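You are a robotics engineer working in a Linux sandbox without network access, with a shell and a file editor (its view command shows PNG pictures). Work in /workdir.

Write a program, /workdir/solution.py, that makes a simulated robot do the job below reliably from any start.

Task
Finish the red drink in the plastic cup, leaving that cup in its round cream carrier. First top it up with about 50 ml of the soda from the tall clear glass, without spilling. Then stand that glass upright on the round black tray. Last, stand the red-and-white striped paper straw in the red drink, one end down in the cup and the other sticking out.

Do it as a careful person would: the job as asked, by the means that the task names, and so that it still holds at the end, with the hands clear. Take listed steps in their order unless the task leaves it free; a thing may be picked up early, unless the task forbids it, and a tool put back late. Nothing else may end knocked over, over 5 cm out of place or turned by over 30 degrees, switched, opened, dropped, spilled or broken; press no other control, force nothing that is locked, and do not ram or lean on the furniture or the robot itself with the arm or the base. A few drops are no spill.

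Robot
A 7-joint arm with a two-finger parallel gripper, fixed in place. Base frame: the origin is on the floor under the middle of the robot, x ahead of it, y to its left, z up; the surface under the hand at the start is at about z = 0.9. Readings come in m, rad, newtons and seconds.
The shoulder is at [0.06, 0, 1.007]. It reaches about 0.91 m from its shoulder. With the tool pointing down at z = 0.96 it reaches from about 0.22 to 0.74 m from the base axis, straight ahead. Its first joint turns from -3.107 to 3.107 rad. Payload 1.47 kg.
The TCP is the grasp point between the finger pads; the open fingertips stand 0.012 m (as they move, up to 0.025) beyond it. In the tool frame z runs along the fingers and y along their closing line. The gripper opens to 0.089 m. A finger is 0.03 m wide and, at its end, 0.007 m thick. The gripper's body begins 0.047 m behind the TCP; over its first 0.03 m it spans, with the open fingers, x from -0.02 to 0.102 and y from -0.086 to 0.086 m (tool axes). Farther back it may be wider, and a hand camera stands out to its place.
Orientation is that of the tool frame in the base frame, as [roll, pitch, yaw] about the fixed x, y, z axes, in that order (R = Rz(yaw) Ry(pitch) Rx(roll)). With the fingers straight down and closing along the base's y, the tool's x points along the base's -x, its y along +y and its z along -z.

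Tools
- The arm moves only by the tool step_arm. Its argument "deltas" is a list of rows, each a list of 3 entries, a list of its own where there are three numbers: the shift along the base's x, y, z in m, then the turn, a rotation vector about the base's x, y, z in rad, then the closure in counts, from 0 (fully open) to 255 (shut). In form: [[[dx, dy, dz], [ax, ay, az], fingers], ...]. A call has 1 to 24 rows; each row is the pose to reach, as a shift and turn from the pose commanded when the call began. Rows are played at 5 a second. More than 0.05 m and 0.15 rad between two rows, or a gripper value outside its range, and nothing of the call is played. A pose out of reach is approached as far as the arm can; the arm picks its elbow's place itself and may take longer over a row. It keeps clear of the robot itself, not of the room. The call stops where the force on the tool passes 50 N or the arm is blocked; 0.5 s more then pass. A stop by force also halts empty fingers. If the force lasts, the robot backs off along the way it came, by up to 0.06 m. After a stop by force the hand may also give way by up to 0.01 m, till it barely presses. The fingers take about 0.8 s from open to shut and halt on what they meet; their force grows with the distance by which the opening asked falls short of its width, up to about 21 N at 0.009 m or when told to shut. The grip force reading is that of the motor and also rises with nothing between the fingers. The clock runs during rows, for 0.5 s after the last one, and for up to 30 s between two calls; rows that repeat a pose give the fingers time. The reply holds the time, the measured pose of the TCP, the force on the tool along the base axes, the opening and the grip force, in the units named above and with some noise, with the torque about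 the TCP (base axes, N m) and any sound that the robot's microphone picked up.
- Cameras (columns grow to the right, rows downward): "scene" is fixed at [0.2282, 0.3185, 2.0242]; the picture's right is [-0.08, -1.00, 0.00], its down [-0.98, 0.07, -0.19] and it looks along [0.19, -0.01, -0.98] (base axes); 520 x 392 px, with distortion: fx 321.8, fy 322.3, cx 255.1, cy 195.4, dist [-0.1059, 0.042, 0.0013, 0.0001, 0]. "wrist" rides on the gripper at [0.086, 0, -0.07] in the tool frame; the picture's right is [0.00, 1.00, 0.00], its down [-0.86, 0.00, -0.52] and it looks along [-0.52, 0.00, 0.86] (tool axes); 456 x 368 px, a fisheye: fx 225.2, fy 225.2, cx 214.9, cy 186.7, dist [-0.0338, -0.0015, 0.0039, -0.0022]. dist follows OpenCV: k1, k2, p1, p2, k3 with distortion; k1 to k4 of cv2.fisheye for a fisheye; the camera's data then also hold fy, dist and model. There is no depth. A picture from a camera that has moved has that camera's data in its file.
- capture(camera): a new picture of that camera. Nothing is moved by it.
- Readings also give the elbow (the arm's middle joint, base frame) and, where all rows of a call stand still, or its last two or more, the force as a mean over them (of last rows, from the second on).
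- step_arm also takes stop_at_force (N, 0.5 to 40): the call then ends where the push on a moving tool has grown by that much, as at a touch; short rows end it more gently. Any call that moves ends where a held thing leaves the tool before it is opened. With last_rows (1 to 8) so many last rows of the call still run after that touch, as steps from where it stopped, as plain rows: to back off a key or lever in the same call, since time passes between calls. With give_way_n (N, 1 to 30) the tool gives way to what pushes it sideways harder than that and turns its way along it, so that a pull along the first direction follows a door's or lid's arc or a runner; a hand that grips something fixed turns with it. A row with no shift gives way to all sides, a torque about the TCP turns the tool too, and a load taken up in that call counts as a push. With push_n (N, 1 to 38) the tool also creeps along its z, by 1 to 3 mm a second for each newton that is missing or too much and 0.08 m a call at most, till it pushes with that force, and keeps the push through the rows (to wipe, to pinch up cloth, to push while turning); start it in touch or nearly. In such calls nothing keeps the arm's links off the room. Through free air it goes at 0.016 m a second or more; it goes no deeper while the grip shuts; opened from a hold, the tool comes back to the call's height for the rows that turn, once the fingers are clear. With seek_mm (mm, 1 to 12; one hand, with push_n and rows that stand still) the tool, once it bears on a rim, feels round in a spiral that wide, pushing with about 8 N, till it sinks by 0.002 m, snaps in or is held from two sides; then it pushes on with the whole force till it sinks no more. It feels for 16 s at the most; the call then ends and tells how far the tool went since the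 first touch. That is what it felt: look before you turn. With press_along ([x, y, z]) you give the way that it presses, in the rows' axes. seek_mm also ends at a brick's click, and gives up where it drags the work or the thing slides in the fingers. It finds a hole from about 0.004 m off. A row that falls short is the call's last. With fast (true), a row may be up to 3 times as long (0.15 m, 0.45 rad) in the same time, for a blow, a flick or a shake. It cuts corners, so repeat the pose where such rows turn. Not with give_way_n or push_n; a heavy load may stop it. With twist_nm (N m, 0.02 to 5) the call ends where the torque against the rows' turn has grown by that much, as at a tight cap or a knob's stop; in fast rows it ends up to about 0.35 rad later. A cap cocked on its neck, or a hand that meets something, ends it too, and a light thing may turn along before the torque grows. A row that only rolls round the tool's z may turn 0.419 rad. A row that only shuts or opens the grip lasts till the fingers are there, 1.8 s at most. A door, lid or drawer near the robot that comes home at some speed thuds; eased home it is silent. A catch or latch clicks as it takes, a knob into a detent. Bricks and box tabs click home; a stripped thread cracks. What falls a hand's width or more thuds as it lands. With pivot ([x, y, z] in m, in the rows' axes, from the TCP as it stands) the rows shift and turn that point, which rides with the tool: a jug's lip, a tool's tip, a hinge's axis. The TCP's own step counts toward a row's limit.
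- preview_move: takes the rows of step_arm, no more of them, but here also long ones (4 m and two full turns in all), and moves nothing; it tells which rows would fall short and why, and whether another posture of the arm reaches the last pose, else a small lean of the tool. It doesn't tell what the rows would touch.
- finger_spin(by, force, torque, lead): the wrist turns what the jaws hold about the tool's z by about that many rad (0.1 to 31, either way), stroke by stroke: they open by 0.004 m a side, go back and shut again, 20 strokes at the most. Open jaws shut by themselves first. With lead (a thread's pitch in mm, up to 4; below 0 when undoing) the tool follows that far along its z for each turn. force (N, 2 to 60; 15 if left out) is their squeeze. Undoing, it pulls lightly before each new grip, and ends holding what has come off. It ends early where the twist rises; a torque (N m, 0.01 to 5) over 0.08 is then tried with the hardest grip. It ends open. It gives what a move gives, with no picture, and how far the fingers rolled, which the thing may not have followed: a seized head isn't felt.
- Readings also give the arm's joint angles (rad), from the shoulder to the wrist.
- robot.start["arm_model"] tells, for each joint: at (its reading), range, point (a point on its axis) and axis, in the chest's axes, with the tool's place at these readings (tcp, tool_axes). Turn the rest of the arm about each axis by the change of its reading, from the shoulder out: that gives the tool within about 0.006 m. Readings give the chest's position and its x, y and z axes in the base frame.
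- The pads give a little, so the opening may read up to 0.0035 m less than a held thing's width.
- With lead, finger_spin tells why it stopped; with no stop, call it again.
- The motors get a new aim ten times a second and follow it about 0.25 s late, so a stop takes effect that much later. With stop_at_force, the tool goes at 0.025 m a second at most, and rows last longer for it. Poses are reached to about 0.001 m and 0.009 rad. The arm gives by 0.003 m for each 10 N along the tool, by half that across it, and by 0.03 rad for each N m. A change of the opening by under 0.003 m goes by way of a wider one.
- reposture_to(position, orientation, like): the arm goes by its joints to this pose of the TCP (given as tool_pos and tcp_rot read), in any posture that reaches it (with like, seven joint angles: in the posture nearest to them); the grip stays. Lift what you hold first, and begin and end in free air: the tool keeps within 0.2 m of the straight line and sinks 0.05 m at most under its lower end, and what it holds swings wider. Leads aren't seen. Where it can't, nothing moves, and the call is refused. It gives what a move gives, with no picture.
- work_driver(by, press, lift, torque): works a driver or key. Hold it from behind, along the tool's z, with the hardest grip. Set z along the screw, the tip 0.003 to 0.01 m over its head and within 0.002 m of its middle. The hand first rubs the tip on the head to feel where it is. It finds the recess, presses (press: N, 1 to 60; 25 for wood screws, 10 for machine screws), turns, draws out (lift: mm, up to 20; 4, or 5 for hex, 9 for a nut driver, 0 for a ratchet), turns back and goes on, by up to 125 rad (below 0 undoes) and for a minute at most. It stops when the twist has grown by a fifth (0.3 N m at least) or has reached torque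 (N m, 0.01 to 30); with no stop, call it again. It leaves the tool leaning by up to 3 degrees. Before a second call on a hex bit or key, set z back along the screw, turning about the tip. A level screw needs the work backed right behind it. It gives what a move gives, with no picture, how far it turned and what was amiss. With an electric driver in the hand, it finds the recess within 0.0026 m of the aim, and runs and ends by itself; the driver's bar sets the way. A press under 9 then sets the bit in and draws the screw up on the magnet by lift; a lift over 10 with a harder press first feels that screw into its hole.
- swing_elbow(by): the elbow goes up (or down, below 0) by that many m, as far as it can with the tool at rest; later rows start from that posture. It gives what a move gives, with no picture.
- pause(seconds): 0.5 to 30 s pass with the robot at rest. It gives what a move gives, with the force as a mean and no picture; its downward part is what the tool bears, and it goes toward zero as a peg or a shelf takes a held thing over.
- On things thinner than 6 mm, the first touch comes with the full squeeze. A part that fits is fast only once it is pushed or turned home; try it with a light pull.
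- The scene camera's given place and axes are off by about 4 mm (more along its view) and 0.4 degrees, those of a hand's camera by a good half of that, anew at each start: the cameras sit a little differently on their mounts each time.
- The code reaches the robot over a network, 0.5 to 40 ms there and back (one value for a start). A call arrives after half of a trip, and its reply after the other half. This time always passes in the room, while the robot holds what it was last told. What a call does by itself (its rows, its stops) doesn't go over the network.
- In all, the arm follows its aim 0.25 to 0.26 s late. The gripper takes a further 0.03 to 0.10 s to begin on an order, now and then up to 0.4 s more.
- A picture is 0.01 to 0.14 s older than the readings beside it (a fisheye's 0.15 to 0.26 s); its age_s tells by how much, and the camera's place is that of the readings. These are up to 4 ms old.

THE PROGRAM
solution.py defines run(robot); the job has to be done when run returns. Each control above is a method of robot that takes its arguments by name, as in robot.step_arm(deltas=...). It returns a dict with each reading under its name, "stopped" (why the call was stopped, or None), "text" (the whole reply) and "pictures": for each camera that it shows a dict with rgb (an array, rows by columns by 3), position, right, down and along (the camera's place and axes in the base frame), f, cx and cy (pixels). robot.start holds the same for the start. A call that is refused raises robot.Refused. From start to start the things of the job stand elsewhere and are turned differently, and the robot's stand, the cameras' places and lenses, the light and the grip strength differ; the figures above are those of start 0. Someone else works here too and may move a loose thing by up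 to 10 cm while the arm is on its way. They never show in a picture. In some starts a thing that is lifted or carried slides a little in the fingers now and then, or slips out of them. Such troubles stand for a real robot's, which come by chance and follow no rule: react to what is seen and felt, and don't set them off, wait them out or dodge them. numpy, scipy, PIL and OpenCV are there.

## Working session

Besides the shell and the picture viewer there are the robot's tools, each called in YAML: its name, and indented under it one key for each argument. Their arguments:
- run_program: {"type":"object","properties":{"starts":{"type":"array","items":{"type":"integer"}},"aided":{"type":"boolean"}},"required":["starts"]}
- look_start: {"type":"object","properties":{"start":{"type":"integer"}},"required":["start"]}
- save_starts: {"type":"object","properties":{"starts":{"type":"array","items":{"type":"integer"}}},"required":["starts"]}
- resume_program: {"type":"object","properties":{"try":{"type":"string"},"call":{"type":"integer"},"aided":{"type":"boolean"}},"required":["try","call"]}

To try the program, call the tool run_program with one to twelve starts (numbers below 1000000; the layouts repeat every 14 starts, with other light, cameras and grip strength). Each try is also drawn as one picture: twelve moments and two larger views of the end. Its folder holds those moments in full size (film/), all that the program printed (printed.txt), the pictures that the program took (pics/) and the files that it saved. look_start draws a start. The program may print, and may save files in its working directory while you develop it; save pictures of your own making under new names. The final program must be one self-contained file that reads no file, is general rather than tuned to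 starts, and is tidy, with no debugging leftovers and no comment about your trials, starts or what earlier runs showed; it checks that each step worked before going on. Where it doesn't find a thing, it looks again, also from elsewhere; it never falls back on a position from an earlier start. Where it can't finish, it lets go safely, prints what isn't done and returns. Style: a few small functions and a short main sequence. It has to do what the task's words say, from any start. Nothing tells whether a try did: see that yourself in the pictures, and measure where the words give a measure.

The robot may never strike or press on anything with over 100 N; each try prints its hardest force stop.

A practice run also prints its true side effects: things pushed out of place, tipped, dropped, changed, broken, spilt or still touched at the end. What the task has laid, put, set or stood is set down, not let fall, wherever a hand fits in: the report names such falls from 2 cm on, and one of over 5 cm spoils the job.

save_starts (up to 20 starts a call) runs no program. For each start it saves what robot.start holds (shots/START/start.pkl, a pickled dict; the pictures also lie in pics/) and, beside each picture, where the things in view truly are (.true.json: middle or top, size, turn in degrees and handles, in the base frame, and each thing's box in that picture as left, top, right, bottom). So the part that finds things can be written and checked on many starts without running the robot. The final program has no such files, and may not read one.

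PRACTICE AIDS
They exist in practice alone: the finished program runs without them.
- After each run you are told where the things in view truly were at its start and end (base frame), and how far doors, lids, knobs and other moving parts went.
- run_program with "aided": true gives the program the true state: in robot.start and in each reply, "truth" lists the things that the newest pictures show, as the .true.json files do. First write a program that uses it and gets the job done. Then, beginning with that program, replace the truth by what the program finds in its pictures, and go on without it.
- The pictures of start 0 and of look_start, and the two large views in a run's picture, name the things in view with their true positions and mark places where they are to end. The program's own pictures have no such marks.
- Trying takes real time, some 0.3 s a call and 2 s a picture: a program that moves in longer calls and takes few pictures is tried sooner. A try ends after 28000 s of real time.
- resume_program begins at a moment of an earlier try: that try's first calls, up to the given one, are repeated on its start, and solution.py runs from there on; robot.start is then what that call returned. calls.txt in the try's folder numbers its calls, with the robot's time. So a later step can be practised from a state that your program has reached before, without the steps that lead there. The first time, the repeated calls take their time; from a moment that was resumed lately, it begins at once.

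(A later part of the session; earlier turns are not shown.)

```bash
cd /workdir && cat main.py
```

```text
"""Top up the red drink with soda, stand the glass on the tray, stand the straw in the drink."""
from contextlib import suppress
from itertools import cycle

import cv2
import numpy as np
from scipy.ndimage import gaussian_filter, map_coordinates
from scipy.optimize import minimize
from scipy.spatial.transform import Rotation

# The things, in m; *_RIM and *_FLOOR are heights in the base frame.
COUNTER = 0.9
GLASS_H, GLASS_R = 0.15, 0.0305
CUP_R, CUP_RIM, CUP_FLOOR = 0.044, COUNTER + 0.064, COUNTER - 0.04
TRAY_R, TRAY_RIM, TRAY_FLOOR = 0.175, COUNTER + 0.025, COUNTER + 0.005
STRAW_L, STRAW_R = 0.197, 0.003
SODA_ML, NEWTON_PER_ML, ML_PER_RAD = 50.0, 0.00981, 420.0

# The robot. HAND: spheres (x, y, z, radius) round the open hand, in tool axes.
SHOULDER, MAST = np.array([0.06, 0.0, 0.0]), np.array([-0.10, 0.17, 0.0])
OPENING, FINGERTIP = 0.089, 0.025
HAND = np.array([[0, 0.052, 0, 0.018], [0, -0.052, 0, 0.018], [0, 0.062, -0.045, 0.025],
                 [0, -0.062, -0.045, 0.025], [0, 0.03, -0.085, 0.042], [0, -0.03, -0.085, 0.042],
                 [0, 0, -0.12, 0.056], [0, 0, -0.17, 0.052], [0, 0, -0.23, 0.055],
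                 [0.086, 0, -0.075, 0.025]])
# Outline (y, z) of a finger's back while it holds the glass.
FINGER_BACK = [(0.039, 0.022), (0.043, 0.0), (0.05, -0.018), (0.06, -0.03), (0.073, -0.043),
               (0.075, -0.06), (0.06, -0.09)]

# The holds. A "dip" is how far the fingers point below the level.
GLASS_DIP, GLASS_HOLD, GLASS_AHEAD, GLASS_LIFT = np.radians(13), 0.068, 0.004, 0.05
STRAW_LEAN, STRAW_STUB = np.radians(26), 0.04
LOOK_DIP, STRAIGHT_DOWN, HIGH = np.radians(55), np.pi / 2, COUNTER + 0.3
UP = np.array([0.0, 0.0, 1.0])


class Trouble(Exception):
    """A step did not work out."""


# ---------------------------------------------------------------- geometry

def level(angle):
    return np.array([np.cos(angle), np.sin(angle), 0.0])


def turn(rotvec):
    return Rotation.from_rotvec(rotvec).as_matrix()


def rotvec(matrix):
    return Rotation.from_matrix(matrix).as_rotvec()


def wrap(angle):
    return (angle + np.pi) % (2 * np.pi) - np.pi


def at_height(point, z):
    return np.array([point[0], point[1], z])


def apart(a, b):
    return np.linalg.norm((a - b)[..., :2], axis=-1)


def bearing(point, centre=SHOULDER):
    return np.arctan2(point[1] - centre[1], point[0] - centre[0])


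def tool_axes(heading, dip):
    """Fingers along the heading and dipped, the camera's side up and ahead."""
    z = np.cos(dip) * level(heading) - np.sin(dip) * UP
    x = np.sin(dip) * level(heading) + np.cos(dip) * UP
    return np.column_stack([x, np.cross(z, x), z])


def circle(n):
    return np.array([level(a) for a in np.linspace(0, 2 * np.pi, n, endpoint=False)])


# ---------------------------------------------------------------- the arm

class Chain:
    """The arm's kinematics, to judge poses before going there."""

    def __init__(self, start):
        model, axes = start["arm_model"], np.array(start["chest axes"]).T
        self.zero, (self.low, self.high) = np.array(model["at"]), np.array(model["range"]).T
        self.points = np.array(model["point"] + [model["tcp"]]) @ axes.T + start["chest position"]
        self.axes = np.array(model["axis"]) @ axes.T
        self.tool = axes @ np.array(model["tool_axes"]).T

    def forward(self, q):
        R, points, axes = np.eye(3), [self.points[0]], []
        for i, step in enumerate(turn(self.axes * (q - self.zero)[:, None])):
            axes.append(R @ self.axes[i])
            R = R @ step
            points.append(points[-1] + R @ (self.points[i + 1] - self.points[i]))
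        return np.array(points), np.array(axes), R @ self.tool

    def posture(self, p, R):
        """Joint angles with the elbow on top, or None if the pose is out of reach."""
        swing = wrap(bearing(R[:, 0] + R[:, 2], np.zeros(3)) - bearing(p))
        flat = np.sign(swing) * np.hypot(R[0, 2], R[1, 2])
        q = np.array([bearing(p) - 0.3 * flat, 0.3, 0, 1.9, 1.7 * flat, 1.2, -0.5 * swing - 1.8 * flat])
        for _ in range(40):
            points, axes, now = self.forward(q)
            error = np.r_[p - points[7], 0.3 * rotvec(R @ now.T)]
            if np.linalg.norm(error) < 5e-4:
                return q
            J = np.vstack([np.cross(axes, points[7] - points[:7]).T, 0.3 * axes.T])
            J[:, 2] = 0
            step = J.T @ np.linalg.solve(J @ J.T + 1e-4 * np.eye(6), error)
            q = np.clip(q + step * min(1, 0.4 / np.abs(step).max()), self.low, self.high)
        return None

    def ease(self, p, R, obstacles):
        """Up to 1 for a pose with room to spare, below 0 for one that is impossible."""
        q = self.posture(p, R)
        if q is None:
            return -9.0
        points = self.forward(q)[0]
        centres = np.vstack([p + HAND[:, :3] @ R.T, np.linspace(points[3], points[4], 6)])
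        radii = np.r_[HAND[:, 3], np.linspace(0.1, 0.07, 6)]
        gaps = [np.hypot(np.maximum(apart(centres, spot) - radius, 0), np.maximum(centres[:, 2] - top, 0))
                for spot, radius, top in obstacles + [(MAST, 0.03, 9.0)]]
        joint_room = min((q - self.low).min(), (self.high - q).min(), abs(q[5]) - 0.2, q[3] - 0.4)
        return min(1.0, (np.array(gaps) - radii).min() / 0.025, joint_room / 0.4)


class Arm:
    """Moves to absolute poses, grips, weighs and takes pictures."""

    def __init__(self, robot):
        self.robot, self.state, self.chain = robot, robot.start, Chain(robot.start)
        self.aim, self.closure = self.pose(), 0

    def pose(self):
        return np.array(self.state["tool_pos"]), Rotation.from_euler("xyz", self.state["tcp_rot"]).as_matrix()

    def width(self):
        return self.state["grip_width"]

    def play(self, poses, **options):
        """One call of up to 24 rows; returns why it stopped early, if it did."""
        p0, R0 = self.aim
        rows = [[(p - p0).tolist(), rotvec(R @ R0.T).tolist(), self.closure] for p, R in poses]
        self.state = self.robot.step_arm(deltas=rows, **options)
        (p, R), (goal, axes) = self.pose(), poses[-1]
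        short = np.linalg.norm(p - goal) > 0.012 or np.linalg.norm(rotvec(R @ axes.T)) > 0.07
        stop = self.state["stopped"] or ("it fell short" if short else None)
        self.aim = (p, R) if stop else (goal, axes)
        return stop

    def follow(self, poses):
        for i in range(0, len(poses), 24):
            stop = self.play(poses[i:i + 24])
            if stop:
                raise Trouble(f"the arm stopped: {stop}")

    def move(self, p, R=None, pace=0.025):
        """Go smoothly to a pose, swinging round the shoulder rather than across it."""
        p0, R0 = self.aim
        R = R0 if R is None else R
        swing = bearing(p) - bearing(p0)
        back = turn(-swing * UP)
        shift, twist = back @ (p - SHOULDER) - (p0 - SHOULDER), rotvec(back @ R @ R0.T)
        way = np.linalg.norm(shift) + abs(swing) * max(apart(p, SHOULDER), apart(p0, SHOULDER))
        angle = abs(swing) + np.linalg.norm(twist)
        if way < 0.0005 and angle < 0.002:
            return
        n = int(1.6 * max(way / pace, angle / 0.12)) + 1
        self.follow([(SHOULDER + turn(t * swing * UP) @ (p0 - SHOULDER + t * shift),
                      turn(t * swing * UP) @ turn(t * twist) @ R0)
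                     for t in (1 - np.cos(np.pi * np.arange(1, n + 1) / n)) / 2])

    def shift(self, by, pace=0.015):
        self.move(self.aim[0] + by, pace=pace)

    def rise(self, z):
        if self.aim[0][2] < z - 0.005:
            self.move(at_height(self.aim[0], z))

    def fly(self, p, R):
        """With an empty hand: pass high over everything, take the planned posture and come down."""
        self.rise(HIGH - 0.03)
        over = at_height(p, max(p[2], HIGH - 0.03))
        q = self.chain.posture(over, R)
        if q is None:
            raise Trouble("a pose is out of reach")
        if np.abs(q - self.state["joint angles"]).max() > 0.6:
            with suppress(self.robot.Refused):
                angles = Rotation.from_matrix(R).as_euler("xyz")
                self.state = self.robot.reposture_to(position=over.tolist(), orientation=angles.tolist(), like=q.tolist())
                self.aim = self.pose()
        self.move(over, R)
        self.move(p, R)

    def touch_down(self, depth, force):
        """Sink slowly until something bears on the tool; tells whether it did."""
        p, R = self.aim
        poses = [(p - d * UP, R) for d in np.arange(0.001, depth, 0.001)]
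        return any(self.play(poses[i:i + 24], stop_at_force=force) for i in range(0, len(poses), 24))

    def grip(self, opening):
        self.closure = int(round(255 * (1 - opening / OPENING)))
        self.play([self.aim] * 2)

    def weigh(self, seconds):
        """The load on the tool in N, as a mean over that time."""
        parts = int(np.ceil(seconds / 30))
        return -np.mean([self.robot.pause(seconds=seconds / parts)["mean force"][2] for _ in range(parts)])

    def wait(self, seconds):
        self.state = self.robot.pause(seconds=seconds)

    def look(self, camera="wrist"):
        self.wait(0.5)
        return View(self.robot.capture(camera=camera)["pictures"][camera])


# ---------------------------------------------------------------- seeing

class View:
    """A picture (logarithm of its colours) and the way into it from the base frame."""

    def __init__(self, picture):
        self.image = np.log(picture["rgb"].astype(np.float32) + 10)
        self.position = np.array(picture["position"])
        self.axes = np.array([picture["right"], picture["down"], picture["along"]])
        self.focal, self.centre = [picture["f"], picture["fy"]], [picture["cx"], picture["cy"]]
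        self.dist, self.fisheye = picture["dist"], picture["model"] == "fisheye"

    def pixels(self, points):
        x, y, z = np.moveaxis((points - self.position) @ self.axes.T, -1, 0)
        k = self.dist
        if self.fisheye:
            r = np.hypot(x, y) + 1e-9
            angle = np.arctan2(r, z)
            scale = angle * np.polyval([k[3], k[2], k[1], k[0], 1], np.minimum(angle, 1.4) ** 2) / r
            u, v = x * scale, y * scale
        else:
            x, y = x / z, y / z
            r2 = x * x + y * y
            scale = np.polyval([k[4], k[1], k[0], 1], r2)
            u = x * scale + 2 * k[2] * x * y + k[3] * (r2 + 2 * x * x)
            v = y * scale + 2 * k[3] * x * y + k[2] * (r2 + 2 * y * y)
        return np.stack([u, v], -1) * self.focal + self.centre

    def sample(self, layer, points):
        return map_coordinates(layer, np.moveaxis(self.pixels(points), -1, 0)[::-1], order=1)


class Plan:
    """A view redrawn from above for one height: the whole reach, or closely round a spot."""

    def __init__(self, view, z, near, cell):
        middle, half = (np.array([0.4, 0.05]), 0.8) if near is None else (near, 0.2)
        steps = np.arange(-half, half, cell)
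        x, y = np.meshgrid(middle[0] + steps, middle[1] + steps)
        self.points, self.cell = np.dstack([x, y, np.full_like(x, z)]), cell
        uv = view.pixels(self.points).astype(np.float32)
        self.seen = ((uv > 1) & (uv < np.array(view.image.shape[1::-1]) - 2)).all(2)
        self.image = cv2.remap(view.image, uv, None, cv2.INTER_CUBIC, borderMode=cv2.BORDER_REPLICATE)
        self.grey = self.image.mean(2)

    def beside(self, layer, offset):
        matrix = np.c_[np.eye(2), offset[:2] / self.cell]
        return cv2.warpAffine(layer, matrix, layer.shape[::-1], flags=cv2.INTER_LINEAR | cv2.WARP_INVERSE_MAP,
                              borderMode=cv2.BORDER_REPLICATE)

    def blur(self, layer, size):
        return cv2.GaussianBlur(layer, (0, 0), size / self.cell)

    def best(self, score, least):
        """Index of the best cell within the arm's reach, or None if none scores enough."""
        reach = apart(self.points, SHOULDER)
        score = np.where(self.seen & (reach > 0.17) & (reach < 0.95), score, -9)
        index = np.unravel_index(score.argmax(), score.shape)
        return index if score[index] >= least else None

    def spot(self, score, least):
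        index = self.best(score, least)
        return index and at_height(self.points[index], 0.0)


def find_cup(view, near=None):
    """The middle of a red disc."""
    plan = Plan(view, CUP_RIM - 0.027, near, 0.003 if near is None else 0.001)
    red = np.clip((plan.image[..., 0] - plan.image[..., 1] - 0.5) / 0.8, 0, 1)
    score = np.mean([plan.beside(red, 0.015 * u) - plan.beside(red, 0.052 * u) for u in circle(16)], 0)
    spot = plan.spot(score, 0.5)
    if spot is None:
        return None
    return at_height(plan.points[(red > 0.6) & (apart(plan.points, spot) < 0.06)].mean(0), 0.0)


def find_glass(view, near=None):
    """The middle of a thin dark ring at the rim's height, with plain counter round it."""
    plan = Plan(view, COUNTER + GLASS_H, near, 0.0015 if near is None else 0.001)
    blue, score = plan.image[..., 2].copy(), 0
    for u in circle(32)[:16]:
        flanks = [np.maximum(plan.beside(blue, 0.0035 * v), plan.beside(blue, 0.006 * v)) for v in (u, -u)]
        line = np.clip((np.minimum(*flanks) - blue) / 0.15, -0.5, 1)
        score = score + (plan.beside(line, GLASS_R * u) + plan.beside(line, -GLASS_R * u)) / 32
    busy = np.clip(np.abs(plan.blur(plan.grey, 0.002) - plan.blur(plan.grey, 0.005)) / 0.05, 0, 1)
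    score -= 0.5 * np.mean([plan.beside(busy, 0.05 * u) for u in circle(16)], 0)
    return plan.spot(plan.blur(score, 0.0008), 0.3)


def find_tray(view):
    """The middle of a dark disc of the tray's size."""
    plan = Plan(view, TRAY_RIM - 0.005, None, 0.004)
    rings = [[plan.beside(plan.grey, (TRAY_R + d) * u) for u in circle(32)] for d in (0.012, -0.01, -0.055)]
    score = np.clip((np.array(rings[0]) - np.maximum(rings[1], rings[2])) / 0.5, -0.3, 1).mean(0)
    return plan.spot(plan.blur(score, 0.004), 0.43)


def redness(image):
    return image @ np.float32([1, -2, 1])


def find_straw(view, near=None):
    """Middle and direction of a thin red line of the straw's length, lying on something plain."""
    plan = Plan(view, COUNTER + STRAW_R, near, 0.003 if near is None else 0.0015)
    red, half = plan.blur(redness(plan.image), 0.002), int(STRAW_L / 2 / plan.cell)
    directions, scores = circle(120)[:60], []
    for u in directions:
        across = 0.01 * np.cross(UP, u)
        flanks = plan.beside(red, across), plan.beside(red, -across)
        greys = plan.beside(plan.grey, 1.4 * across), plan.beside(plan.grey, -1.4 * across)
        line = red - (flanks[0] + flanks[1]) / 2 - np.abs(flanks[0] - flanks[1]) / 2
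        plain = plan.seen & (np.abs(greys[0] - greys[1]) < 0.4) & (np.minimum(*greys) > 3.3)
        kernel = np.zeros((2 * half + 1,) * 2, np.float32)
        kernel[tuple(np.rint(half + np.outer(u[1::-1], np.arange(-half, half + 1))).astype(int))] = 1
        scores.append(cv2.filter2D(np.clip(line / 0.08, -0.5, 1) * plain, -1, kernel / kernel.sum()))
< truncated lines 339-424 >
..."""
    return bearing(spot) + np.outer(sides, np.radians([50, 43, 57, 36, 64, 29, 72, 22, 80, 15])).ravel()


def search(job, finder, name):
    """Look for a thing with both cameras, with the arm in one place after another."""
    for _ in range(6):
        angle = next(job.lookouts)
        job.arm.fly(at_height(SHOULDER + 0.45 * level(angle), HIGH + 0.05), tool_axes(angle + 0.3, np.radians(70)))
        for camera in ("scene", "wrist"):
            found = finder(job.arm.look(camera))
            if found is not None:
                return found
    raise Trouble(f"the {name} is nowhere to be seen")


def look_closely(job, finder, spot, name):
    """Find a thing exactly with the hand's camera over it, following it if it has been moved."""
    if spot is None:
        spot = search(job, finder, name)
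    for _ in range(4):
        for dip in np.radians([55, 42, 30]):
            poses = lambda h: [(at_height(spot - 0.05 * level(h), HIGH - 0.03), tool_axes(h, dip))]
            heading, room = job.choose(poses, slants(spot, job.side, -job.side), [])
            if room > 0.3:
                break
        job.arm.fly(*poses(heading)[0])
        seen, spot = spot, finder(job.arm.look(), spot)
        if spot is None:
            spot = search(job, finder, name)
        elif apart(seen, spot) < 0.03:
            return spot
    raise Trouble(f"the {name} cannot be made out from close by")


def survey(job):
    """Find everything roughly and the cup exactly."""
    view = job.arm.look("scene")
    job.cup, job.tray, job.glass, job.straw = find_cup(view), find_tray(view), find_glass(view), find_straw(view)
    if job.tray is None:
        job.tray = search(job, find_tray, "tray")
    job.cup = look_closely(job, find_cup, job.cup, "cup")


# ---------------------------------------------------------------- the glass

class Hold:
    """Where the glass sits in the fingers: its rim ahead of and above the TCP, and the hand's dip."""

    def __init__(self):
        self.rim, self.dip, self.bias = np.array([GLASS_AHEAD, 0, GLASS_HOLD]), GLASS_DIP, np.zeros(4)

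    def measure(self, arm, view, **spread):
        p, R = arm.pose()
        R = R @ tool_axes(0, self.dip).T
        return fit_rim(view, R, p + R @ self.rim, **spread)

    def update(self, arm):
        """Follow any sliding of the glass in the fingers; returns the view used."""
        view = arm.look()
        if arm.width() < 0.05:
            raise Trouble("the glass has left the fingers")
        fit = self.measure(arm, view, drop=self.rim[2] - 0.01, lean=0.16)
        change = np.zeros(4) if fit is None else (fit - self.bias) * [1, 0, 1, 1]
        if np.linalg.norm(change[:3]) > 0.002 or abs(change[3]) > 0.03:
            self.rim = turn([0, -change[3], 0]) @ (self.rim + change[:3])
            self.dip -= change[3]
        return view

    def pose(self, foot, heading):
        """The tool's pose that has the glass upright with its foot there."""
        return foot + GLASS_H * UP - turn(heading * UP) @ self.rim, tool_axes(heading, self.dip)

    def pour_pose(self, cup, heading, side, tilt):
        """The glass tilted toward the cup, its lip as low over the cup's middle as there is room for."""
        toward, roll = level(heading - side * np.pi / 2), turn(side * tilt * level(heading))
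        R = roll @ tool_axes(heading, self.dip)
        lip = roll @ (turn(heading * UP) @ self.rim + GLASS_R * toward)
        p = cup - np.interp(tilt, [0, 0.95], [0.085, 0.009]) * toward - lip
        wall = p + lip - np.outer(np.linspace(0, GLASS_H, 16), roll @ UP)
        finger = p + np.array([[x, side * y, z] for x in (-0.017, 0, 0.017) for y, z in FINGER_BACK]) @ R.T
        hull = np.vstack([wall, finger])
        floor = np.interp(apart(hull, cup), [CUP_R + 0.007, CUP_R + 0.025], [CUP_RIM + 0.011, COUNTER + 0.025])
        return p + UP * max((floor - hull[:, 2]).max(), COUNTER + GLASS_LIFT - wall[-1, 2]), R


def stand_heading(job, spot, side):
    """The best heading for taking or leaving the glass at a spot, and its room."""
    def poses(heading):
        p, R = Hold().pose(at_height(spot, COUNTER), heading)
        return [(p, R), (p - 0.08 * level(heading), R)]
    return job.choose(poses, slants(spot, side), job.obstacles(glass=False))


def pour_heading(job, side):
    poses = lambda heading: [Hold().pour_pose(job.cup, heading, side, tilt) for tilt in (0, 1.45)]
    return job.choose(poses, slants(job.cup, side), [(job.tray, TRAY_R, TRAY_RIM)])


def choose_side(job):
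    """The hand keeps to one side of the glass from taking it to leaving it."""
    def room(side):
        plans = stand_heading(job, job.glass, side), pour_heading(job, side), stand_heading(job, job.tray, side)
        return min(room for _, room in plans)
    job.side = 1 if room(1) > room(-1) - 0.2 else -1


def in_place(fit):
    return fit is not None and abs(fit[0]) < 0.009 and abs(fit[1]) < 0.007


def take_glass(job):
    arm, hold = job.arm, Hold()
    job.glass = look_closely(job, find_glass, job.glass, "glass")
    choose_side(job)
    heading, room = stand_heading(job, job.glass, job.side)
    if room < 0:
        raise Trouble("there is no room for the hand at the glass")
    p, R = hold.pose(at_height(job.glass, COUNTER), heading)
    before = p - 0.08 * level(heading)
    arm.fly(at_height(before, HIGH - 0.03), tool_axes(heading, np.radians(30)))
    for stand in ((before + 0.11 * UP, tool_axes(heading, np.radians(22))), (before + 0.02 * UP, R)):
        arm.move(*stand)
        if not in_place(fit_rim(arm.look(), turn(heading * UP), at_height(job.glass, COUNTER + GLASS_H))):
            raise Trouble("the glass has been moved")
    arm.move(p, R, pace=0.012)
    if not in_place(hold.measure(arm, arm.look())):
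        raise Trouble("the glass is not between the fingers")
    arm.grip(0)
    hold.bias = hold.measure(arm, arm.look())
    if not in_place(hold.bias) or not 0.055 < arm.width() < 0.068:
        raise Trouble("the glass is not gripped well")
    job.hold = hold
    arm.shift(GLASS_LIFT * UP, pace=0.01)
    hold.update(arm)
    if arm.weigh(1) < 1.5:
        raise Trouble("the glass has not come up with the hand")


def carry_glass(job, foot, heading):
    """Carry the glass upright to a spot, higher if the way leads past the cup."""
    arm, hold = job.arm, job.hold
    start = arm.aim[0]
    near_cup = apart(np.linspace(start, foot, 30), job.cup).min() < 0.1
    foot = at_height(foot, max(foot[2], CUP_RIM + 0.03) if near_cup else foot[2])
    arm.rise(hold.pose(foot, heading)[0][2])
    arm.move(*hold.pose(foot, heading))
    hold.update(arm)


def set_glass_down(job, spot, floor):
    """Stand the held glass upright at a spot and draw the hand away; returns the heading used."""
    arm, hold = job.arm, job.hold
    heading = stand_heading(job, spot, job.side)[0]
    carry_glass(job, at_height(spot, floor + 0.03), heading)
    arm.move(*hold.pose(at_height(spot, floor + 0.012), heading), pace=0.008)
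    if not arm.touch_down(0.04, 3.0):
        raise Trouble("the glass finds nothing to stand on")
    arm.grip(OPENING)
    job.hold, job.glass = None, spot
    arm.shift(-0.08 * level(heading) + 0.02 * UP)
    return heading


class Pour:
    """Tilts the held glass over the cup and tells by its weight how much has run out."""

    def __init__(self, job):
        self.job, self.heading, self.tilt = job, pour_heading(job, job.side)[0], 0.0

    def pose(self, tilt):
        return self.job.hold.pour_pose(self.job.cup, self.heading, self.job.side, tilt)

    def tilt_to(self, goal, step):
        angles = np.linspace(self.tilt, goal, int(abs(goal - self.tilt) / step) + 2)
        self.job.arm.move(*self.pose(self.tilt), pace=0.008)
        self.tilt = goal
        self.job.arm.follow([self.pose(angle) for angle in angles[1:]])

    def poured(self, seconds):
        return (self.job.full_weight - self.job.arm.weigh(seconds)) / NEWTON_PER_ML

    def check(self):
        view = self.job.hold.update(self.job.arm)
        if self.job.hold.rim[2] < 0.038 or abs(self.job.hold.dip - GLASS_DIP) > 0.25:
            raise Trouble("the glass has slid too far to pour from")
        return view

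    def run(self, before):
        """Feel for the tilt at which the soda starts to run, then close in on the amount."""
        self.tilt_to(np.radians(55), 0.05)
        if not drink_in_view(self.check(), self.job.cup):
            self.job.cup = None
            raise Trouble("the cup is not under the glass")
        enough = min(before + 12, SODA_ML - 4)
        while self.tilt < 1.6 and (self.poured(6) < enough or self.poured(20) < enough):
            self.check()
            self.tilt_to(self.tilt + np.radians(2.5 if before < 10 else 1.0), 0.015)
        for _ in range(5):
            missing = SODA_ML - self.poured(60)
            if missing < 2.5 or self.tilt > 1.6:
                break
            self.check()
            self.tilt_to(self.tilt + (missing - 8 if missing > 18 else missing) / ML_PER_RAD, 0.008)
            self.job.arm.wait(6)


def top_up(job):
    """top up the drink with soda"""
    arm = job.arm
    if job.cup is None:
        job.cup = look_closely(job, find_cup, None, "cup")
    take_glass(job)
    pour = Pour(job)
    carry_glass(job, at_height(pour.pose(0)[0], COUNTER + GLASS_LIFT), pour.heading)
    arm.move(*pour.pose(0))
    if job.full_weight is None:
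        job.full_weight, poured = arm.weigh(120), 0.0
    else:
        poured = pour.poured(60)
    for _ in range(2):
        if poured < SODA_ML - 8:
            pour.check()
            try:
                pour.run(poured)
            finally:
                pour.tilt_to(0.0, 0.05)
            job.hold.update(arm)
            poured = pour.poured(60)
    print(f"about {poured:.0f} ml of soda poured")
    if poured < SODA_ML - 8:
        raise Trouble("too little soda has come out")


def glass_to_tray(job):
    """stand the glass on the tray"""
    arm = job.arm
    if job.hold is None:
        take_glass(job)
    for _ in range(4):
        seen = find_tray(arm.look("scene"))
        job.tray = job.tray if seen is None else seen
        if apart(arm.aim[0], job.tray) < 0.03:
            break
        carry_glass(job, at_height(job.tray, TRAY_FLOOR + GLASS_LIFT), stand_heading(job, job.tray, job.side)[0])
    heading = set_glass_down(job, job.tray, TRAY_FLOOR)
    fit_rim(arm.look(), turn(heading * UP), at_height(job.glass, TRAY_FLOOR + GLASS_H))
    arm.rise(HIGH - 0.03)
    arm.look()


# ---------------------------------------------------------------- the straw

def straw_grasp(job):
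    """The pose that has the fingertips on the counter astride the straw, near one of its ends."""
    middle, along = job.straw
    pose = lambda h: (at_height(middle + (STRAW_L / 2 - STRAW_STUB) * level(h), COUNTER + FINGERTIP),
                      tool_axes(h, STRAIGHT_DOWN))
    ends = sorted(bearing(along, np.zeros(3)) + np.array([0, np.pi]), key=lambda h: abs(wrap(h - bearing(middle))))
    return pose(job.choose(lambda h: [pose(h)], ends, job.obstacles())[0])


def hover_over_straw(job):
    """Find the straw exactly with the hand's camera, following it if it has been moved."""
    for _ in range(5):
        job.straw = job.straw or search(job, find_straw, "straw")
        seen, R = job.straw[0], straw_grasp(job)[1]
        job.arm.fly(at_height(seen - 0.01 * R[:, 0], COUNTER + 0.18), R)
        job.straw = find_straw(job.arm.look(), seen)
        if job.straw and apart(seen, job.straw[0]) < 0.03 and straw_grasp(job)[1][:, 0] @ R[:, 0] > 0.95:
            return
    raise Trouble("the straw cannot be made out from close by")


def take_straw(job):
    arm = job.arm
    hover_over_straw(job)
    p, R = straw_grasp(job)
    arm.grip(0.03)
    arm.move(p + 0.05 * UP, R)
    seen = find_straw(arm.look(), job.straw[0])
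    if seen is None or apart(seen[0], job.straw[0]) > 0.008 or abs(seen[1] @ job.straw[1]) < 0.997:
        raise Trouble("the straw has been moved")
    arm.move(p + 0.006 * UP, R, pace=0.012)
    if not arm.touch_down(0.015, 3.0):
        raise Trouble("the fingers do not find the counter")
    arm.shift(0.001 * UP)
    arm.grip(0.001)
    arm.look()
    job.straw_taken_at = arm.aim
    arm.shift(0.04 * UP, pace=0.01)
    check_straw(job)


def check_straw(job):
    job.arm.look()
    if not 0.003 < job.arm.width() < 0.01:
        job.straw = job.straw_taken_at = None
        raise Trouble("the straw is not in the fingers")


def straw_to_cup(job):
    """stand the straw in the drink"""
    arm = job.arm
    take_straw(job)

    def pose(heading, out):
        R = tool_axes(heading, STRAW_LEAN)
        tip = at_height(job.cup - 0.016 * level(heading), CUP_FLOOR + 0.006) + out * R[:, 0]
        return tip + R @ [STRAW_L - STRAW_STUB, 0, STRAW_R + 0.001 - FINGERTIP], R

    heading = job.choose(lambda h: [pose(h, 0), pose(h, 0.13)], slants(job.cup, 1, -1), job.obstacles()[1:])[0]
    arm.rise(COUNTER + 0.22)
    p = arm.aim[0]
    arm.move(p, tool_axes(bearing(p) + heading - bearing(job.cup), STRAIGHT_DOWN))
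    check_straw(job)
    arm.move(*pose(heading, 0.14))
    check_straw(job)
    arm.move(*pose(heading, 0), pace=0.01)
    check_straw(job)
    arm.grip(0.03)
    job.straw = job.straw_taken_at = None
    arm.shift(-0.06 * arm.aim[1][:, 2])
    arm.grip(OPENING)
    print("in cup", straw_in_cup(arm.look(), job.cup))
    arm.rise(HIGH)


# ---------------------------------------------------------------- the sequence

def let_go(job):
    """Put whatever is in the hand back where it was taken from, and lift the hand clear."""
    arm = job.arm
    if job.hold and arm.width() > 0.05:
        set_glass_down(job, job.glass, COUNTER)
    elif job.straw_taken_at and arm.width() > 0.003:
        p, R = job.straw_taken_at
        arm.rise(COUNTER + 0.24)
        arm.move(at_height(p, COUNTER + 0.24), R)
        arm.move(p + 0.002 * UP, R)
        arm.grip(0.03)
    else:
        arm.grip(OPENING)
        if arm.aim[0][2] < HIGH - 0.05:
            arm.shift(-0.06 * arm.aim[1][:, 2])
    job.hold = job.straw_taken_at = None
    arm.rise(HIGH - 0.03)
    arm.grip(OPENING)


def attempt(job, step):
    """Do a step, starting it afresh after trouble; tells whether it worked."""
    for _ in range(5):
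        try:
            step(job)
            return True
        except (Trouble, job.arm.robot.Refused) as trouble:
            print(f"{step.__name__}: {trouble}")
            with suppress(Trouble, job.arm.robot.Refused):
                let_go(job)
    return False


def run(robot):
    job = Job(robot)
    steps = [(survey, "find the things"), (top_up, "top up the drink"),
             (glass_to_tray, "stand the glass on the tray"), (straw_to_cup, "stand the straw in the drink")]
    for i, (step, _) in enumerate(steps):
        if not attempt(job, step):
            print("not done:", "; ".join(what for _, what in steps[i:]))
            return
    print("done")
```

```bash
cd /workdir && cat dbg.py && cat mk.sh && ls runs
```

```text
# ======== dev hooks
np.set_printoptions(precision=3,suppress=True,linewidth=200)
import sys as _sys
_T={}
def _who(n=2):
    f=_sys._getframe(n); names=[]
    while f and f.f_code.co_name!='run':
        if f.f_code.co_name not in ('follow','move','shift','play','_play','<genexpr>','<lambda>','_look','_w'): names.append(f.f_code.co_name)
        f=f.f_back
    return '/'.join(names[:2][::-1])
_p=Arm.play
def _play(self,poses,**o):
    r=_p(self,poses,**o); s=self.state
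    F=np.array(s['ft_force'])
    if r or np.abs(F[:2]).max()>2 or F[2]>2 or F[2]<-6: print(' !play',s['time'],_who(),r,'F',F,'p',s['tool_pos'],'w',s['grip_width'])
    return r
Arm.play=_play
class _R:
    def __init__(s,r): s._r=r; s.n=0
    def __getattr__(s,k):
        a=getattr(s._r,k)
        if k in('start','Refused'): return a
        def f(**kw):
            s.n+=1; r=a(**kw)
            if k=='capture':
                _T.clear(); _T.update({t['name']:t for t in r.get('truth',[])})
            if k=='reposture_to': print(' repost',r['time'],np.array(r['joint angles']),'like',np.array(kw['like']),r['stopped'])
            return r
        return f
_l=Arm.look
def _look(self,camera='wrist'):
    v=_l(self,camera); s=self.state
    tt=' '.join(f"{n[-5:]}{_T[n]['centre']}t{_T[n]['tilt']}" for n in ('tall glass','paper straw') if n in _T and (n=='paper straw')==('straw' in _who()))
    print(f" look#{self.robot.n} {s['time']} {_who()} {camera} p{s['tool_pos']} q{np.round(s['joint angles'],1)} w{s['grip_width']} {tt}")
    return v
Arm.look=_look
def _wrapf(name):
    f=globals()[name]
    def _w(*a,**k):
        _best[0]=9; r=f(*a,**k); print('   ',name,'->',r,('sc %.2f'%-_best[0]) if name=='fit_rim' else ''); return r
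    globals()[name]=_w
_mz=minimize
_best=[9]
def minimize(*a,**k):
    r=_mz(*a,**k); _best[0]=min(_best[0],r.fun); return r
for _n in ('drink_in_view','find_cup','find_glass','find_tray','find_straw','fit_rim'): _wrapf(_n)
_wg=Arm.weigh
def _weigh(self,t):
    r=_wg(self,t); print(f'    weigh {t} {r:.3f}'); return r
Arm.weigh=_weigh
_run=run
def run(robot):
    import io,contextlib
    buf=io.StringIO()
    try:
        with contextlib.redirect_stdout(buf): _run(_R(robot))
    finally:
        open('log.txt','w').write(buf.getvalue())
        print('\n'.join(l[:150] for l in buf.getvalue().split('\n') if l and l[0]!=' '))

cat main.py dbg.py > solution.py
002_start0
003_start0
004_start0
005_start0
006_start1
009_start0
010_start1
010_start2
010_start3
010_start4
010_start5
010_start6
```

```bash
cd /workdir && sed -n 335,428p main.py
```

```text
        kernel = np.zeros((2 * half + 1,) * 2, np.float32)
        kernel[tuple(np.rint(half + np.outer(u[1::-1], np.arange(-half, half + 1))).astype(int))] = 1
        scores.append(cv2.filter2D(np.clip(line / 0.08, -0.5, 1) * plain, -1, kernel / kernel.sum()))
    index = plan.best(np.max(scores, 0), 0.55)
    return index and trace_straw(view, plan.points[index], directions[np.argmax([s[index] for s in scores])])


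def trace_straw(view, middle, along):
    """Refine a straw's line and its ends."""
    s, t, across = np.arange(-0.13, 0.13, 0.001), np.arange(-0.012, 0.0121, 0.0005), np.cross(UP, along)
    strip = view.sample(redness(view.image), middle + s[:, None, None] * along + t[:, None] * across)
    strip = gaussian_filter(strip - np.median(strip, 1, keepdims=True), (3, 2))
    core = np.abs(s) < 0.07
    slope, offset = np.polyfit(s[core], t[strip[core].argmax(1)], 1)
    profile = map_coordinates(strip, [np.arange(len(s)), (slope * s + offset - t[0]) / 0.0005], order=1)
    profile = np.minimum(profile, 0.7 * np.median(profile[core]))
    centre = s[np.convolve(profile, np.ones(int(STRAW_L / 0.001) + 4), "same").argmax()]
    along = (along + slope * across) / np.hypot(1, slope)
    return at_height(middle + centre * along + offset * across, 0.0), along


def fit_rim(view, R, rim, drop=0.006, lean=0.0):
    """Fit the glass's rim near `rim` or up to `drop` under it; R holds the axes ahead, left and up.

    Returns the rim's shift along those axes and its forward lean, or None if no rim is there."""
    grey = view.image.mean(2)
    dark = np.clip(gaussian_filter(grey, 5) - gaussian_filter(grey, 1.2), -0.3, 0.5)
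    ring, scale = GLASS_R * circle(72), np.array([1, 1, 1, 20])

    def score(v):
        x, y, z, a = (np.atleast_2d(v) * scale).T[..., None]
        local = np.stack([x + ring[:, 0] * np.cos(a), y + ring[:, 1], z - ring[:, 0] * np.sin(a)], -1)
        return view.sample(dark, rim + local @ R.T).mean(1) - np.abs(z[:, 0])

    grid = np.stack(np.meshgrid(np.linspace(-0.01, 0.01, 11), np.linspace(-0.006, 0.006, 7),
                                np.arange(0.006, -drop, -0.0015), np.arange(-lean, lean + 0.01, 0.04) / 20), -1).reshape(-1, 4)
    fits = [minimize(lambda v: -score(v)[0], seed, method="Nelder-Mead",
                     options=dict(initial_simplex=seed + 0.001 * np.eye(5, 4), xatol=3e-5))
            for seed in grid[np.argsort(-score(grid))[:4]]]
    fit = min(fits, key=lambda f: f.fun)
    return fit.x * scale if -fit.fun > 0.12 else None


def drink_in_view(view, cup):
    """Whether the red drink lies where the cup is taken to be."""
    points = at_height(cup, CUP_RIM - 0.027) + 0.018 * circle(24)
    points = points[np.linalg.norm(view.pixels(points) - view.centre, axis=1) < 0.9 * view.focal[0]]
    return len(points) == 0 or np.mean(view.sample(view.image[..., 0] - view.image[..., 1], points) > 0.4) > 0.6


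def straw_in_cup(view, cup):
    """Whether a red-striped straw leans out over the cup's rim, to whichever side."""
    red, out, best = gaussian_filter(redness(view.image), 1), np.linspace(0.135, 0.185, 26)[:, None], 0
    for u in circle(180):
        for lean in np.radians([24, 27, 30, 33]):
            axis = np.sin(lean) * u + np.cos(lean) * UP
            points = at_height(cup + (CUP_R - 0.006) * u, CUP_RIM) + (out - 0.12) * axis
            across = np.cross(axis, points[0] - view.position)
            across *= 0.008 / np.linalg.norm(across)
            flank = np.maximum(view.sample(red, points + across), view.sample(red, points - across))
            best = max(best, np.clip(view.sample(red, points) - flank, -0.2, 0.4).mean())
    return best


# ---------------------------------------------------------------- finding and planning

class Job:
    """What is known of the things and how far the work has come."""

    def __init__(self, robot):
        self.arm = Arm(robot)
        self.cup = self.tray = self.glass = self.straw = None
        self.hold = self.straw_taken_at = self.full_weight = None
        self.side, self.lookouts = 1, cycle((-0.6, 0.7, 0.0, 1.1, -0.3, 0.35))

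    def obstacles(self, glass=True):
        things = [(self.cup, CUP_R, CUP_RIM), (self.tray, TRAY_R, TRAY_RIM),
                  (self.glass if glass else None, GLASS_R + 0.003, TRAY_FLOOR + GLASS_H)]
        return [thing for thing in things if thing[0] is not None]

    def choose(self, poses_for, headings, obstacles):
        """The heading whose poses have most room, earlier ones preferred, and that room."""
        rooms = [min(self.arm.chain.ease(p, R, obstacles) for p, R in poses_for(h)) for h in headings]
        best = int(np.argmax(np.array(rooms) - 0.01 * np.arange(len(rooms))))
        return headings[best], rooms[best]


def slants(spot, *sides):
    """Headings for coming at a spot slantwise, where the wrist is high and free to roll."""
    return bearing(spot) + np.outer(sides, np.radians([50, 43, 57, 36, 64, 29, 72, 22, 80, 15])).ravel()


def search(job, finder, name):
    """Look for a thing with both cameras, with the arm in one place after another."""
```

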